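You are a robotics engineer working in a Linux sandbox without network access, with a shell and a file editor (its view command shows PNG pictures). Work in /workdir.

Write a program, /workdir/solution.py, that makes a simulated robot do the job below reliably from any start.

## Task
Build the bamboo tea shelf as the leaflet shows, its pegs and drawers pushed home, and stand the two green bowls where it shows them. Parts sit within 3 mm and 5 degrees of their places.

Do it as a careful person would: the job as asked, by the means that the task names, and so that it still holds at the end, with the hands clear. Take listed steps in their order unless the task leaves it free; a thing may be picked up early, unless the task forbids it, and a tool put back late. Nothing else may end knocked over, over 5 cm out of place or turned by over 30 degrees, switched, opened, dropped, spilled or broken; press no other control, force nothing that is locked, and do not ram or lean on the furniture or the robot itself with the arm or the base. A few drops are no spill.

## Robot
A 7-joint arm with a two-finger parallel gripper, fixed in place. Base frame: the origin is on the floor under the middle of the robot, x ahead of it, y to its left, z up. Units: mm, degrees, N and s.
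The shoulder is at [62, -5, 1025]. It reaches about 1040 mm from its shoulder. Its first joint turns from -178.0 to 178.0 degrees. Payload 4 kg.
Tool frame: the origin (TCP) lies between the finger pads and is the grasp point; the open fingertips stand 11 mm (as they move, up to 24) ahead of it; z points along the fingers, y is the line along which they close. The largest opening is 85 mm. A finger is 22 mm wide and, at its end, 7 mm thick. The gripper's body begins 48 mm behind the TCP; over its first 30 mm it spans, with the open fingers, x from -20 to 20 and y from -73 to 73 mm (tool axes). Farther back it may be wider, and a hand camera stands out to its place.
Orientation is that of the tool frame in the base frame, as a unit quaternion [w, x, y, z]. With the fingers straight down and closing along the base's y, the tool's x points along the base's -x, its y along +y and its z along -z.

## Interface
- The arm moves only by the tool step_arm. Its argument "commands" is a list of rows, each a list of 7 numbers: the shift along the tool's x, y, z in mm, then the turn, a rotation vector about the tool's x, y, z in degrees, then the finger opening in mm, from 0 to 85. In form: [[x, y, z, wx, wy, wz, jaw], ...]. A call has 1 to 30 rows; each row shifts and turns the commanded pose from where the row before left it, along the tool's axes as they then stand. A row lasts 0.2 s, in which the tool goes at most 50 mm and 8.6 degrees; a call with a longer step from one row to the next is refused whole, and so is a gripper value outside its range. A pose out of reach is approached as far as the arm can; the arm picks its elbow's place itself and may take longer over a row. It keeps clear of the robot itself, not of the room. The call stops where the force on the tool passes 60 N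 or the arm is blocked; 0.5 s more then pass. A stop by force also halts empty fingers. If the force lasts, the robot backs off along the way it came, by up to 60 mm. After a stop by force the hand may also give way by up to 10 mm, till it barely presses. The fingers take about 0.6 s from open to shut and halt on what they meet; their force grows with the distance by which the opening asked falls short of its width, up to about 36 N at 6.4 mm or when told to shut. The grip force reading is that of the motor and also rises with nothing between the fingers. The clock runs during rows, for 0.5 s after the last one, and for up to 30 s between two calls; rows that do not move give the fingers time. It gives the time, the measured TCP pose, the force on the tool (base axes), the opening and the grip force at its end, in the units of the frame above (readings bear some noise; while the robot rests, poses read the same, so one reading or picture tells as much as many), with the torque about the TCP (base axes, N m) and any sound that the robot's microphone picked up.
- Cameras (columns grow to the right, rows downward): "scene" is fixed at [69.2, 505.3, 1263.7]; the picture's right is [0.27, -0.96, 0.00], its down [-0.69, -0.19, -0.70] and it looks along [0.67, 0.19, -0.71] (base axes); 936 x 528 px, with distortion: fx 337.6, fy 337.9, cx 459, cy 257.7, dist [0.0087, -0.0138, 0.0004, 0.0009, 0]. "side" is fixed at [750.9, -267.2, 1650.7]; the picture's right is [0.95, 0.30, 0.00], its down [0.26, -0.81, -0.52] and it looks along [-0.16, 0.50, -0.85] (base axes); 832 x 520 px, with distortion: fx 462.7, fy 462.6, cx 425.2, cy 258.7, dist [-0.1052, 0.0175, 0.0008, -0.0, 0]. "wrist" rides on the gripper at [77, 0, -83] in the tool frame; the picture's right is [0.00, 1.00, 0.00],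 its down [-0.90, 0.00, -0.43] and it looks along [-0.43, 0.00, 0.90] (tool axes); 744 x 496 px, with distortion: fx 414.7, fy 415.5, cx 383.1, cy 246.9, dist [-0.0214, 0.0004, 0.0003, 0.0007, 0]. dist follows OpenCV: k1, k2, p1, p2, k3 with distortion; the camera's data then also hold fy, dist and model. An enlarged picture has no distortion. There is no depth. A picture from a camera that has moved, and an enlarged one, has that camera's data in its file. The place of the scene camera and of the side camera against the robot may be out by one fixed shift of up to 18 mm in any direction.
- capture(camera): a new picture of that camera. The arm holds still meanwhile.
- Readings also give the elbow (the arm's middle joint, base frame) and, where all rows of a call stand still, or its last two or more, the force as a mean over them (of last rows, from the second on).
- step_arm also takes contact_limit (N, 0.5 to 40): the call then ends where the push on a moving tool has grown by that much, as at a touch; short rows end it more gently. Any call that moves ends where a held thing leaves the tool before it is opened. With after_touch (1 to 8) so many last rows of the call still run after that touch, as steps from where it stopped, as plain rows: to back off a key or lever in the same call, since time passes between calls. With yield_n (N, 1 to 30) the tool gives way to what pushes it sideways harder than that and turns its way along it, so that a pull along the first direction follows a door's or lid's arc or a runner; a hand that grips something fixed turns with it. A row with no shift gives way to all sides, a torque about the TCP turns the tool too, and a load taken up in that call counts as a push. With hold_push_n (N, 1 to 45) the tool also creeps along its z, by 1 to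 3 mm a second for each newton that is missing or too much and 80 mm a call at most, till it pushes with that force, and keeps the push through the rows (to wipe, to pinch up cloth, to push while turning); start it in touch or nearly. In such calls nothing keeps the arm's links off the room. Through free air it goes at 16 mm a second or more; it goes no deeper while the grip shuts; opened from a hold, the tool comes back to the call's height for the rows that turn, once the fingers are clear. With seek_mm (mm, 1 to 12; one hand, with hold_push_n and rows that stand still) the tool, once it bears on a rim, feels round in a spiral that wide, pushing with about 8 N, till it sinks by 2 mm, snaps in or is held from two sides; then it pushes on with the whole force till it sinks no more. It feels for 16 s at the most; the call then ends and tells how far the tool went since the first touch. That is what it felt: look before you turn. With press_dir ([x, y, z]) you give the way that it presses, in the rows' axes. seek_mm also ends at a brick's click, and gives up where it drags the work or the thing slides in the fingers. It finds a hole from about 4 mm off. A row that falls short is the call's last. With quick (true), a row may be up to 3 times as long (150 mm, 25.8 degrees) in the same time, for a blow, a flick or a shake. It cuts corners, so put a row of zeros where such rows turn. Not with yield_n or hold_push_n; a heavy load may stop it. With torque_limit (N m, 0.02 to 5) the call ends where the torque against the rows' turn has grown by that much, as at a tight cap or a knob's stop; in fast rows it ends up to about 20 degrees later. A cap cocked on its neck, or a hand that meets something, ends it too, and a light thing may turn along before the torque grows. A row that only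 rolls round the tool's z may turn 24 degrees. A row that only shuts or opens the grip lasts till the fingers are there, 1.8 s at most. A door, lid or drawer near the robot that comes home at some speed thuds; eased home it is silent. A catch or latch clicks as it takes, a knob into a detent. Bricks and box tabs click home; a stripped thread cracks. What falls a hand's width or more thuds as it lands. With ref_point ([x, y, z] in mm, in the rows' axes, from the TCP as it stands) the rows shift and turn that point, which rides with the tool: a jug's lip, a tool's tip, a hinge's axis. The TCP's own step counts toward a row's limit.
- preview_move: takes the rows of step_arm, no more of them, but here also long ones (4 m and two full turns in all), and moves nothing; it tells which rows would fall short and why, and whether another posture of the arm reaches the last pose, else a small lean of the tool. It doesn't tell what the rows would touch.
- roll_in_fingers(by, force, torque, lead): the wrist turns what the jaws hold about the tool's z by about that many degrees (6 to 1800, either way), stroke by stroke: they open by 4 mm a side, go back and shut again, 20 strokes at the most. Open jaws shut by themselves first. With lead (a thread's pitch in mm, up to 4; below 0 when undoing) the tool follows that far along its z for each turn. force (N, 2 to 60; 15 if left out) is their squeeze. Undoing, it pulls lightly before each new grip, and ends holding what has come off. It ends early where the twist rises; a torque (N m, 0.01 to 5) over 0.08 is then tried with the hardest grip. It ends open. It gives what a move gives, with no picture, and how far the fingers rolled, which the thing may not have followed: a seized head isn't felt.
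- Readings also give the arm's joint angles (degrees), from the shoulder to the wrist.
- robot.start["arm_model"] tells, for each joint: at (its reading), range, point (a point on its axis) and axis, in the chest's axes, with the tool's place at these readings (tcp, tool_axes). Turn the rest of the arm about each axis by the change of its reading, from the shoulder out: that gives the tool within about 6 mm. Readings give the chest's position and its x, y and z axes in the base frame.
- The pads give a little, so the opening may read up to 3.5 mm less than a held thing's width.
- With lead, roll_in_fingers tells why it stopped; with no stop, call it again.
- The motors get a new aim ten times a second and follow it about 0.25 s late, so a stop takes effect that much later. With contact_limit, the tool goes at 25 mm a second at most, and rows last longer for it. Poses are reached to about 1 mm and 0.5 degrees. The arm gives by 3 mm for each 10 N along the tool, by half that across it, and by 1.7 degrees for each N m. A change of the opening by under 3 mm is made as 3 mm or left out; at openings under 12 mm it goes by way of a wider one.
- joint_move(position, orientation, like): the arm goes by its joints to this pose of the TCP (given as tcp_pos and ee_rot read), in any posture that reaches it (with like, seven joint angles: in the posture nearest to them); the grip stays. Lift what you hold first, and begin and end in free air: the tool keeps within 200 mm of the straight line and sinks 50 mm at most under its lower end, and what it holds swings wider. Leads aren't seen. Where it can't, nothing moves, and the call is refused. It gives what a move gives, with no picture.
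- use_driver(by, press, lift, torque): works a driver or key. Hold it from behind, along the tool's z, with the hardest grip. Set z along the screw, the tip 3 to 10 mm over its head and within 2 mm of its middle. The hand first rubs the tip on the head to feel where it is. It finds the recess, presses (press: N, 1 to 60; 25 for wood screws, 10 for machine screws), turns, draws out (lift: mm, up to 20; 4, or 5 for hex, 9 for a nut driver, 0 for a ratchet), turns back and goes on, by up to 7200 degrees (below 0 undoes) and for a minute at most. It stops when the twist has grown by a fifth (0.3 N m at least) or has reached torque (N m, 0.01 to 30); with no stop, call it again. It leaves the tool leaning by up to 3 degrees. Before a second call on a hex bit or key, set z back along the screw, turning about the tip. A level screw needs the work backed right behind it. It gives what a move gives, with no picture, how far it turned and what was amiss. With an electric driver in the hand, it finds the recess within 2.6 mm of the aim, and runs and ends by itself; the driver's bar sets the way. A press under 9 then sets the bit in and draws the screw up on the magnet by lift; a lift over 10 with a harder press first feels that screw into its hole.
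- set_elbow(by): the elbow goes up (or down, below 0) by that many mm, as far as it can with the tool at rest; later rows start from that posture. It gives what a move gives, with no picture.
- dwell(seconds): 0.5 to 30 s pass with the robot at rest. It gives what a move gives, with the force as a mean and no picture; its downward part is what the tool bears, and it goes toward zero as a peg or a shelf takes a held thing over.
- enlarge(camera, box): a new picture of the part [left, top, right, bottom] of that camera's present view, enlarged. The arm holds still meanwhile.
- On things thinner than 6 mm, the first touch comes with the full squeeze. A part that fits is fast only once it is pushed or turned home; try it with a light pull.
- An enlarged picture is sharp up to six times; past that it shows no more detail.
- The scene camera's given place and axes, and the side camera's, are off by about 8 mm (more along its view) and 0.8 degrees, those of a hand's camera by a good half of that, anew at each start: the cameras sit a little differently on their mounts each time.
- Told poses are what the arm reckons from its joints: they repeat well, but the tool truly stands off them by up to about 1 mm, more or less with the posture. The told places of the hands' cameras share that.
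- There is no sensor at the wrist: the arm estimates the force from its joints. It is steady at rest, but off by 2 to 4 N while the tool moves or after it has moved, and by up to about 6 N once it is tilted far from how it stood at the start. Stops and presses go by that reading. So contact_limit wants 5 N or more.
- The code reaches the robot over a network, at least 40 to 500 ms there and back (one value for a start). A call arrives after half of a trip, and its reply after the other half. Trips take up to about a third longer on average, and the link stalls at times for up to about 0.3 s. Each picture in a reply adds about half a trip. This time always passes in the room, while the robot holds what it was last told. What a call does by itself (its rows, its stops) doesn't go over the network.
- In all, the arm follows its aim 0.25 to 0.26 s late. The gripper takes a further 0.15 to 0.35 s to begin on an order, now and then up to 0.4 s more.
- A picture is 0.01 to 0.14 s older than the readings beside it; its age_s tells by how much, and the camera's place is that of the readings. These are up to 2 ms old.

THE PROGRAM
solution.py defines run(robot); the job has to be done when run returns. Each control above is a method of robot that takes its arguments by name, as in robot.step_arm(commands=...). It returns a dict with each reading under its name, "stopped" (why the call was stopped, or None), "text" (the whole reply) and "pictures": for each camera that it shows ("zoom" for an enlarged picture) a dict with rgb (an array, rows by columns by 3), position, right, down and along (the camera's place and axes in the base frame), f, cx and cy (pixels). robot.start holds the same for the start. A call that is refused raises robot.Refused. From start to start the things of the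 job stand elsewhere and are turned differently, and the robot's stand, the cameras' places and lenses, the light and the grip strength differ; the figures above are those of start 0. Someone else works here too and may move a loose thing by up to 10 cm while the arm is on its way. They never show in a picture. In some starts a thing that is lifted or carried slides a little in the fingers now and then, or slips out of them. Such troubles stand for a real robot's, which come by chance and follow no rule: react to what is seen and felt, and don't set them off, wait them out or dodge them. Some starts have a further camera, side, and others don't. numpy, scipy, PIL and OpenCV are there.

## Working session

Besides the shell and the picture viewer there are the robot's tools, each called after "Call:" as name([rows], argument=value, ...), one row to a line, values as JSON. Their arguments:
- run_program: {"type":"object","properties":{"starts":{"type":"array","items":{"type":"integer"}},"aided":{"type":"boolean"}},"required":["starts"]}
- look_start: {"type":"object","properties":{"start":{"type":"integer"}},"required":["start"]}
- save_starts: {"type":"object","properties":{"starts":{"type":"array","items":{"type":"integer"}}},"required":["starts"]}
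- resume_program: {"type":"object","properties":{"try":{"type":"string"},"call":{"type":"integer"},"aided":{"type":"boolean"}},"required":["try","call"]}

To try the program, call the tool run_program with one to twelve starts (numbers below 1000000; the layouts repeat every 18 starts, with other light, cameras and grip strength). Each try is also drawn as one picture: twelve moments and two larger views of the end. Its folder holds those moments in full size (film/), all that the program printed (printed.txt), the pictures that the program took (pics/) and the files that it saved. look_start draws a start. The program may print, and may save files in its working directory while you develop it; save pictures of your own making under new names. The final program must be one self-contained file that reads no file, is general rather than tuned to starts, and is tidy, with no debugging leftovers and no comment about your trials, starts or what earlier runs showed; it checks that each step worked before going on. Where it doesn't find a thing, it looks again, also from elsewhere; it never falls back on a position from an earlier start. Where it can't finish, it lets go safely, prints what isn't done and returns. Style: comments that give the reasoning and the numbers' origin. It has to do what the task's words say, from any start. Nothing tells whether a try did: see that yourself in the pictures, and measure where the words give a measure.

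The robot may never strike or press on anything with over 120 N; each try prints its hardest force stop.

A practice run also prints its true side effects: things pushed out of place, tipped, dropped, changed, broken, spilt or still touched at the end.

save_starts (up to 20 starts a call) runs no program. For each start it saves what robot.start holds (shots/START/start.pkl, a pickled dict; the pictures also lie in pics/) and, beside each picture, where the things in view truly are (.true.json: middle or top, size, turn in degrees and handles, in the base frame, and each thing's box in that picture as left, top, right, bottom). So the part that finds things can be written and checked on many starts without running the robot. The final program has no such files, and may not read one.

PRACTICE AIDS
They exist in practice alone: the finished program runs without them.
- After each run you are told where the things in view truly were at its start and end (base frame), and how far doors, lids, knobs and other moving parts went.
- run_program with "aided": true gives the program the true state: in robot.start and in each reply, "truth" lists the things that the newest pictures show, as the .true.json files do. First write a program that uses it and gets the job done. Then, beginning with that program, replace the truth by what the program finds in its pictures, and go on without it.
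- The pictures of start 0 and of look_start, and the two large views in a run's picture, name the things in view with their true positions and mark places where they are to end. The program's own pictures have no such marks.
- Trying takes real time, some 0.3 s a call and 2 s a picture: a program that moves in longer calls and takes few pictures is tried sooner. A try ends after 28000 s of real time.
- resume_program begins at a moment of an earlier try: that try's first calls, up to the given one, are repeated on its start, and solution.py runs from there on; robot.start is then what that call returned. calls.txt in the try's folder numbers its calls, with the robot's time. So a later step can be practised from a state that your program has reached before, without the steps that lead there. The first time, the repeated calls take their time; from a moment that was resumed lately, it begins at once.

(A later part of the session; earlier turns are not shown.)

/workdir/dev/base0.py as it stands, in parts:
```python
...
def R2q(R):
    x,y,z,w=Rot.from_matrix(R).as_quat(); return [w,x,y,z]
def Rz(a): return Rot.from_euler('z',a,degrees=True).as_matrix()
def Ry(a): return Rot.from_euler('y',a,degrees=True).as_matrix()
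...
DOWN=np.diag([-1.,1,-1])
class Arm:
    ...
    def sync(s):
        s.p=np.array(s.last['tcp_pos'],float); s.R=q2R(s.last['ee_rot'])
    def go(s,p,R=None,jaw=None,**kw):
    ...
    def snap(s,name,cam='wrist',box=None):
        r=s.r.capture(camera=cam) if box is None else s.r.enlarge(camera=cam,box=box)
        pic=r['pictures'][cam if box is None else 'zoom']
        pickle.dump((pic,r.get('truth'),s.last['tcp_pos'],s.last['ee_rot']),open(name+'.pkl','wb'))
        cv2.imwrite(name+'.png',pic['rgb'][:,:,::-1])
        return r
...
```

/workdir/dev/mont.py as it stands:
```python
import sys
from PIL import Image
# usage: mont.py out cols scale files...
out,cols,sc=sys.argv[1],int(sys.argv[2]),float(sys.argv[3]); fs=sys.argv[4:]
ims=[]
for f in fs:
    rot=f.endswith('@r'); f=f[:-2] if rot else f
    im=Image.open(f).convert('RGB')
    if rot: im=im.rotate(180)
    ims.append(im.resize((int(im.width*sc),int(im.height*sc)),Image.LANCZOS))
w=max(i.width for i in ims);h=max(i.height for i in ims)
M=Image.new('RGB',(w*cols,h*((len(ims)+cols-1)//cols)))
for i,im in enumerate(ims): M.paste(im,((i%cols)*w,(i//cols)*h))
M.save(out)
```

View /tmp/a.png

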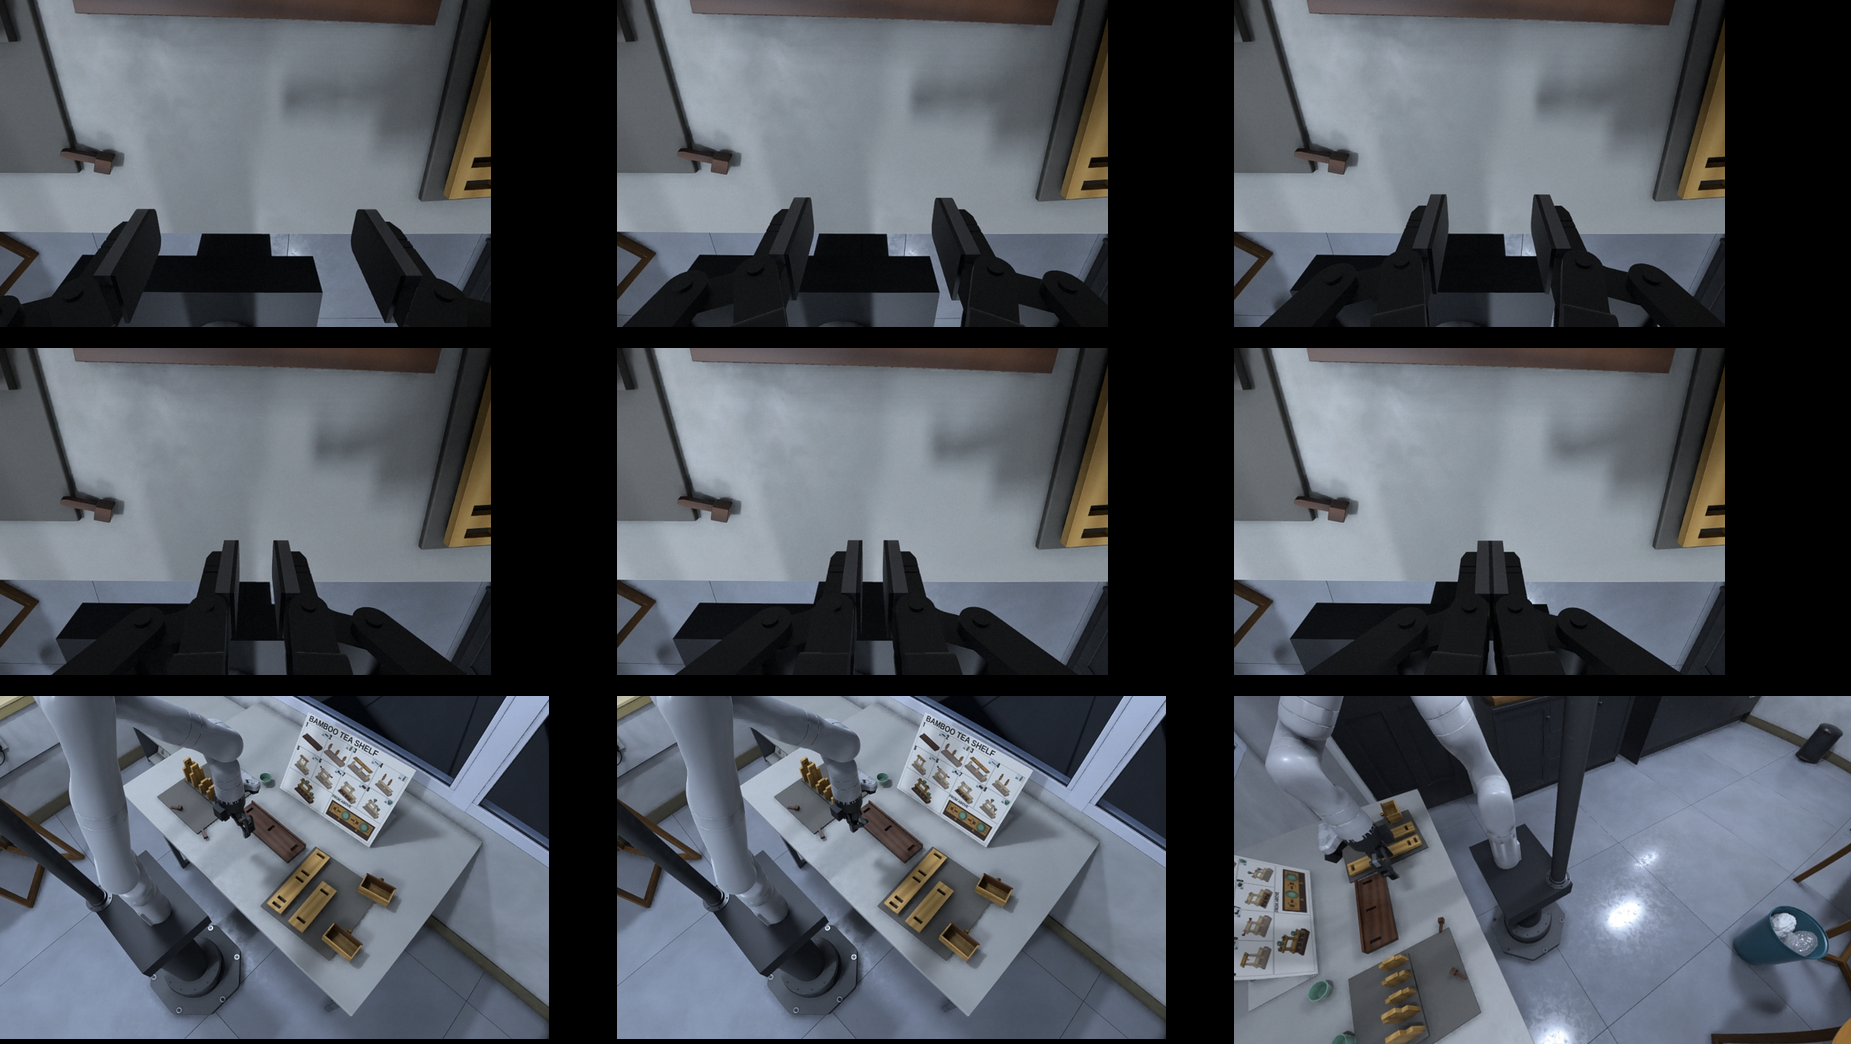

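```bash
cd /workdir; cat dev/base0.py > solution.py; cat >> solution.py <<'E'
def run(robot):
    a=Arm(robot)
    def look(t,d,yaw,pitch):
        R=Rz(yaw)@Ry(-(pitch-25.4))@DOWN
        cam=np.array(t,float)-R@np.array([-0.429,0,0.903])*d
        p=cam-R@np.array([77,0,-83.])
        a.sync()
        if np.linalg.norm(p-a.p)>1:
            a.go([a.p[0],a.p[1],max(a.p[2],940)])
            try:
                a.last=robot.joint_move(position=[p[0],p[1],max(p[2],940)],orientation=[float(x) for x in R2q(R)])
            except robot.Refused as e:
                print('REFUSED',t,d,yaw,pitch,e); return False
        a.go(p,R); a.last=robot.step_arm(commands=[[0]*6+[85]]*2)
        return True
    def shot(n,t,d,yaw,pitch,z=None):
        if look(t,d,yaw,pitch):
            a.snap(n)
            if z: a.snap(n+'_z',box=[int(383-372/z),int(247-248/z),int(383+372/z),int(247+248/z)])
    for i,(y,p) in enumerate([(180,0),(90,0),(270,0),(20,0),(180,35),(90,35),(270,35),(20,40)]):
        shot(f'plinth{i}',[520,-42,750],270,y,p)
    shot('pl_m',[532,-42,750],200,180,0,5)
    shot('pl_e',[532,-165,750],200,90,40,2.5)
    shot('su_a',[488,178,780],260,90,60,3.5)
    shot('su_t',[488,224,800],200,180,0,4)
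    shot('tu_a',[488,362,810],260,270,55,2.5)
    shot('tu_b',[488,362,830],260,270,55,6)
    shot('tu_t',[488,362,848],200,180,0,4)
    shot('peg_t',[350,288,746],200,212,0,4)
    shot('peg_a',[350,288,746],260,212,55,5)
    shot('peg_b',[350,288,746],260,280,50,5)
    shot('bowl_t',[683,143,746],220,190,0,4)
    shot('bowl_a',[683,143,746],260,40,60,4)
    shot('lb_t',[448,-254,756],250,94,0,1.6)
    shot('lb_m',[448,-254,756],200,94,0,4)
    shot('sb_t',[409,-345,756],220,94,0,2)
    shot('sb_a',[409,-345,756],260,94,55,2)
    shot('dr_t',[390,-481,765],220,180,0,2.5)
    shot('dr_a',[390,-481,760],260,180,45,3)
    shot('dr_b',[390,-481,760],260,270,55,3)
    shot('dr_c',[390,-481,760],260,0,55,3)
    shot('dr_d',[390,-481,760],260,225,45,3)
E
```

```text
(no output)
```

Call:
run_program(starts=[1])

```text
start 1: the program ran to its end; ended at 291 s after 158 calls; force stops 0; side effects: none; picture: runs/005_start1/film.png
truly, at the start (base frame, mm): shelf plinth middle [520.0, -42.0, 745.0], turned -91.0 degrees; short upright middle [488.0, 270.0, 770.0], turned -90.0 degrees; short upright middle [488.0, 224.0, 770.0], turned -90.0 degrees; short upright middle [488.0, 178.0, 770.0], turned -90.0 degrees; tall upright middle [488.0, 362.0, 793.0], turned -90.0 degrees; tall upright middle [488.0, 316.0, 793.0], turned -90.0 degrees; long shelf board middle [448.0, -254.0, 751.0], turned 4.0 degrees; short shelf board middle [409.0, -345.0, 751.0], turned 4.0 degrees; locking peg middle [350.0, 288.0, 746.0], turned 122.0 degrees; small tea drawer middle [390.0, -481.0, 759.0], turned 92.0 degrees; locking peg middle [352.0, 124.0, 743.0], turned 71.0 degrees; small tea drawer middle [596.0, -454.0, 759.0], turned 101.0 degrees; celadon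 tea bowl middle [639.0, 299.0, 750.0], turned -14.0 degrees; celadon tea bowl middle [683.0, 143.0, 746.0], turned 22.0 degrees; second shelf parts board middle [454.0, -345.0, 738.0], turned -86.0 degrees; shelf leaflet middle [805.0, -125.0, 863.0], turned -87.0 degrees
truly, at the end (base frame, mm): shelf plinth middle [520.0, -42.0, 745.0], turned -91.0 degrees; short upright middle [488.0, 270.0, 770.0], turned -90.0 degrees; short upright middle [488.0, 224.0, 770.0], turned -90.0 degrees; short upright middle [488.0, 178.0, 770.0], turned -90.0 degrees; tall upright middle [488.0, 362.0, 793.0], turned -90.0 degrees; tall upright middle [488.0, 316.0, 793.0], turned -90.0 degrees; long shelf board middle [448.0, -254.0, 751.0], turned 4.0 degrees; short shelf board middle [409.0, -345.0, 751.0], turned 4.0 degrees; locking peg middle [350.0, 288.0, 746.0], turned 122.0 degrees; small tea drawer middle [390.0, -481.0, 759.0], turned 92.0 degrees; locking peg middle [352.0, 124.0, 743.0], turned 71.0 degrees; small tea drawer middle [596.0, -454.0, 759.0], turned 101.0 degrees; celadon tea bowl middle [639.0, 299.0, 750.0], turned -14.0 degrees; celadon tea bowl middle [683.0, 143.0, 746.0], turned 22.0 degrees; second shelf parts board middle [454.0, -345.0, 738.0], turned -86.0 degrees
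940. ] -> [594.5, 69.7, 940.0] [ 0.1   0.04 -0.03] None [10.7, 24.8, 23.0, 109.6, -62.2, 39.6, -84.3] [0.2, -0.6, -1.9]
go [ 445.6 -220.2  897.9] -> [445.5, -220.1, 897.5] [-0.09  0.18  0.41] None [25.0, 32.2, 54.7, 114.5, -5.4, 33.5, -60.0] [0.4, 0.3, 1.9]
go [ 445.4 -220.   940. ] -> [445.3, -220.5, 940.4] [ 0.16 -0.15  0.04] None [28.3, 27.8, 58.6, 111.3, -2.1, 40.3, -60.6] [0.2, 0.9, 1.2]
go [ 445.6 -220.2  847.9] -> [445.8, -220.0, 847.9] [-0.13  0.01 -0.1 ] None [20.6, 37.5, 49.0, 117.1, -9.4, 25.8, -58.7] [-0.4, -0.5, 1.4]
go [ 446.  -220.1  940. ] -> [445.3, -219.5, 939.6] [0.16 0.01 0.04] None [28.2, 27.8, 58.4, 111.1, -2.2, 40.6, -60.1] [0.8, 0.2, 1.3]
go [ 406.6 -311.2  867.9] -> [406.7, -310.5, 868.8] [-0.02  0.37  0.09] None [5.5, 33.2, 47.2, 117.1, -9.0, 22.8, -45.1] [-0.7, -0.1, 1.2]
go [ 406.4 -310.5  940. ] -> [407.2, -310.8, 939.9] [ 0.07 -0.25  0.1 ] None [11.6, 26.0, 54.6, 111.9, -3.5, 34.8, -46.7] [0.8, -0.9, 0.3]
go [ 416.3 -449.7  870.9] -> [415.9, -448.7, 871.0] [-0.1   0.09  0.09] None [110.2, -72.9, 131.2, 29.6, -152.6, -109.9, 139.0] [0.8, -0.3, -1.0]
go [ 415.8 -448.9  940. ] -> [414.6, -449.2, 940.4] [0.85 0.53 0.12] None [113.9, -67.9, 145.2, 21.6, -165.5, -117.6, 142.7] [0.5, -1.4, -1.2]
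go [ 356.1 -481.   876.9] -> [356.3, -481.6, 877.0] [0.06 0.37 0.25] None [-64.4, 38.9, 11.7, 90.4, -42.4, 51.6, 100.0] [-0.4, -0.5, 0.2]
go [ 356.  -481.4  940. ] -> [356.1, -480.8, 939.5] [0. 0. 0.] None [-63.1, 34.0, 13.7, 86.3, -38.4, 59.0, 93.6] [0.0, -1.1, -0.7]
go [ 473.5 -481.   891.4] -> [472.5, -480.9, 892.2] [-0.    0.02 -0.  ] None [-36.9, 69.4, 38.7, 21.5, 159.6, -105.7, -127.2] [0.9, -0.6, 0.0]
go [ 472.8 -480.8  940. ] -> [473.6, -480.8, 937.6] [-0.11 -0.    0.02] None [-41.3, 71.5, 38.9, 5.1, 157.6, -117.7, -129.7] [-0.4, -1.2, 0.0]
go [ 390.  -376.   874.9] -> [388.4, -376.1, 874.4] [ 0.26 -0.14  0.02] None [7.8, 43.6, 64.7, 114.4, 139.8, -26.2, -14.7] [-0.5, -1.1, 0.7]
go [ 388.9 -375.9  940. ] -> [389.0, -376.4, 940.3] [-0.1  -0.06 -0.06] None [13.5, 39.8, 75.2, 110.0, 146.4, -36.7, -17.4] [0.6, -0.4, 1.7]
go [ 285.  -481.   874.9] -> [284.8, -480.8, 875.5] [-0.11 -0.2   0.03] None [-61.1, 40.5, 32.9, 96.2, 120.8, -63.9, 122.6] [-0.4, 0.0, -0.3]
go [ 284.9 -480.5  940. ] -> [284.8, -480.7, 939.7] [ 0.11  0.   -0.03] None [-58.6, 35.3, 36.7, 92.2, 125.7, -70.2, 115.3] [0.9, -1.2, -0.9]
go [ 449.  -422.   891.4] -> [448.9, -422.1, 891.7] [-0.08  0.1   0.42] None [-5.0, 65.4, 80.8, 73.0, 133.1, -79.1, -61.3] [-0.5, -1.1, 1.7]
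```

```bash
cd /workdir/runs/005_start1; grep REFUSED printed.txt; python3 ../../dev/mont.py /tmp/a.png 2 1 pl_m_z.png pl_e_z.png su_a_z.png@r su_t_z.png tu_a_z.png@r tu_b_z.png@r;  python3 ../../dev/mont.py /tmp/b.png 2 1 peg_t_z.png peg_a_z.png@r peg_b_z.png@r bowl_a_z.png@r lb_m_z.png sb_a_z.png@r; python3 ../../dev/mont.py /tmp/c.png 2 1 dr_t_z.png dr_a_z.png@r dr_b_z.png@r dr_d_z.png@r
```

```text
REFUSED [488, 362, 810] 260 270 55 it found no way there; nothing moved
REFUSED [488, 362, 830] 260 270 55 it found no way there; nothing movedTraceback (most recent call last):
  File "/workdir/runs/005_start1/../../dev/mont.py", line 8, in <module>
    im=Image.open(f).convert('RGB')
       ~~~~~~~~~~^^^
    fp = builtins.open(filename, "rb")
FileNotFoundError: [Errno 2] No such file or directory: 'tu_a_z.png'
```

View /tmp/a.png

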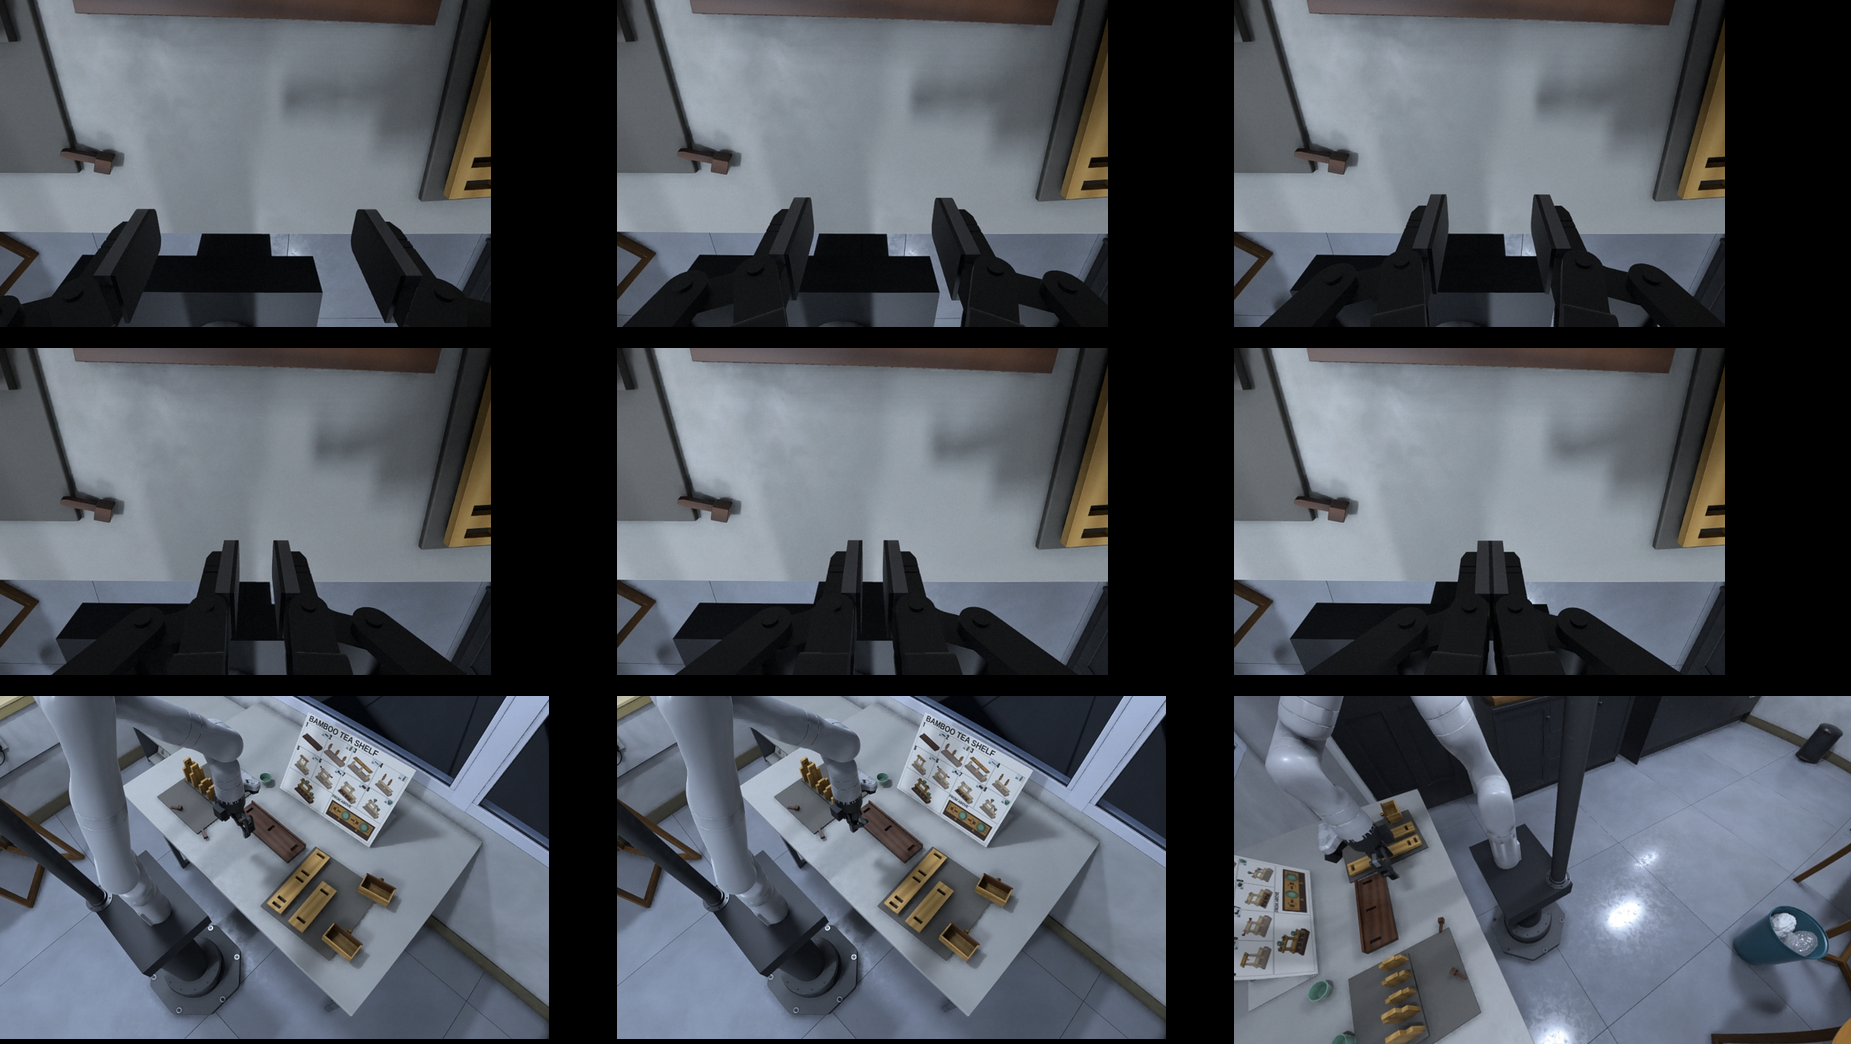

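View /tmp/b.png

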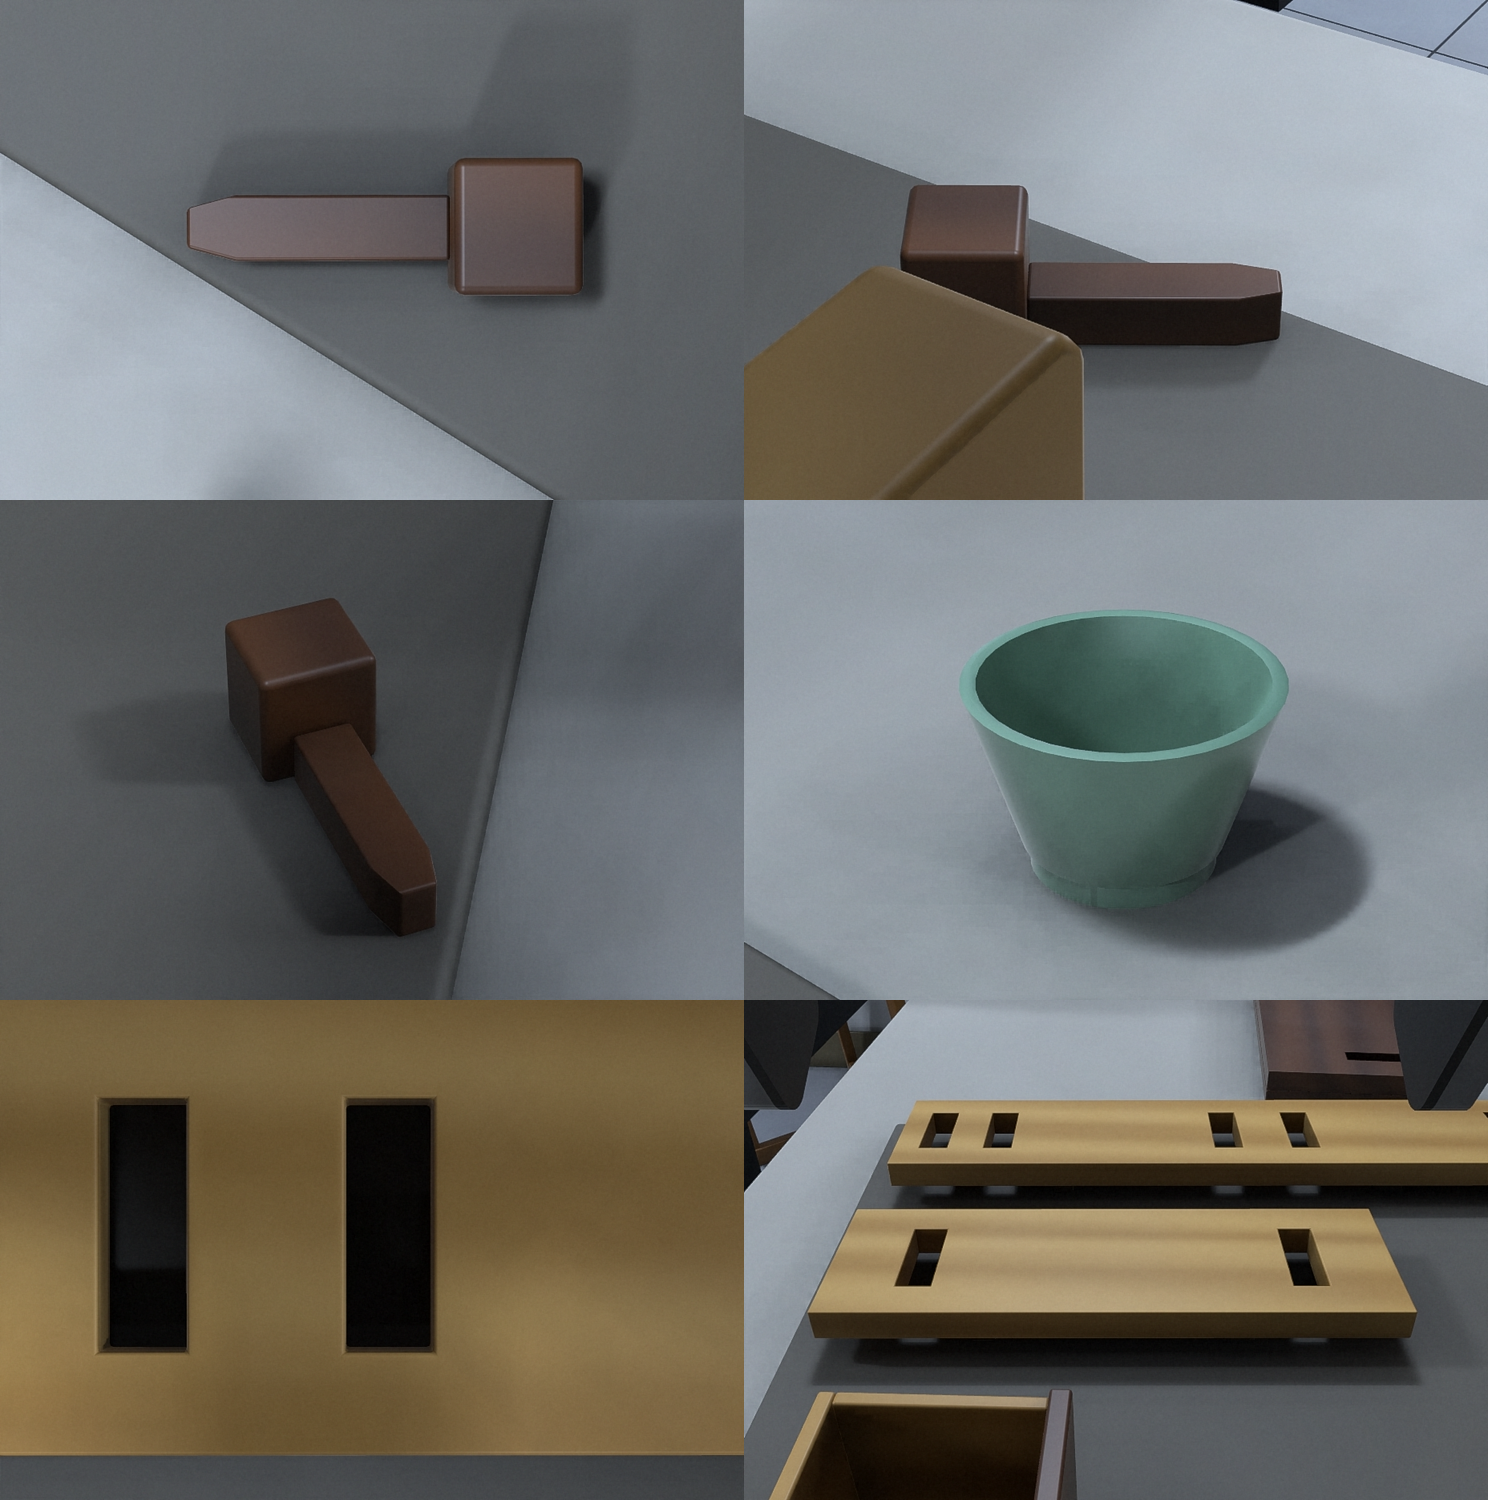

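View /tmp/c.png

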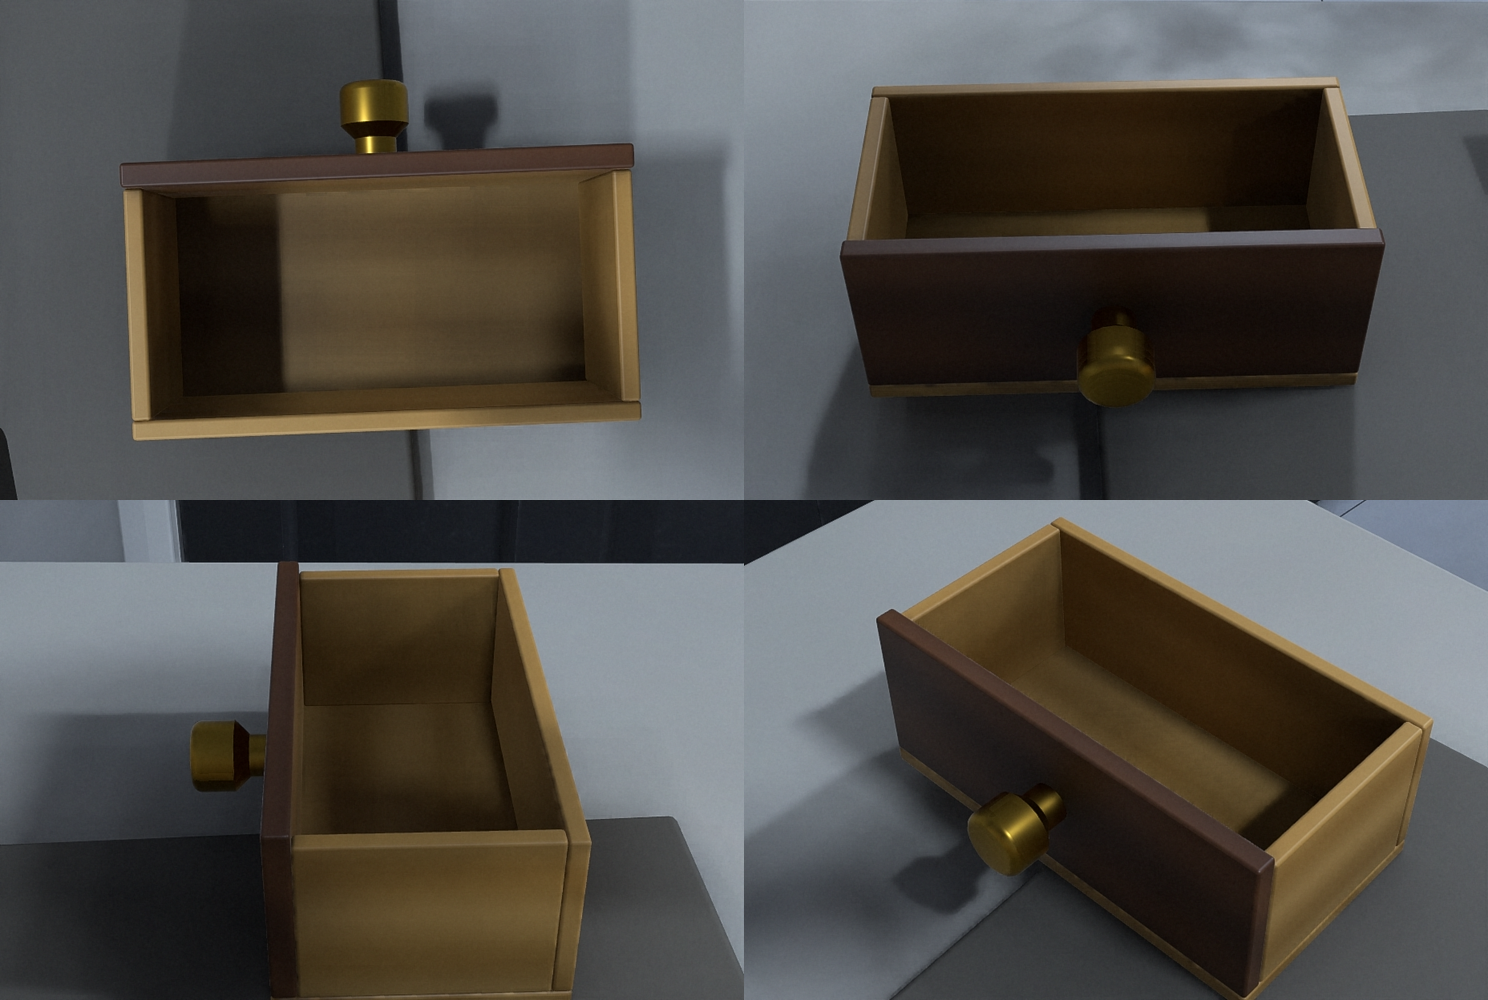

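```bash
cd /workdir/runs/005_start1; python3 ../../dev/mont.py /tmp/a.png 2 1 pl_m_z.png su_a_z.png@r su_t_z.png tu_t_z.png
```

```text
(no output)
```

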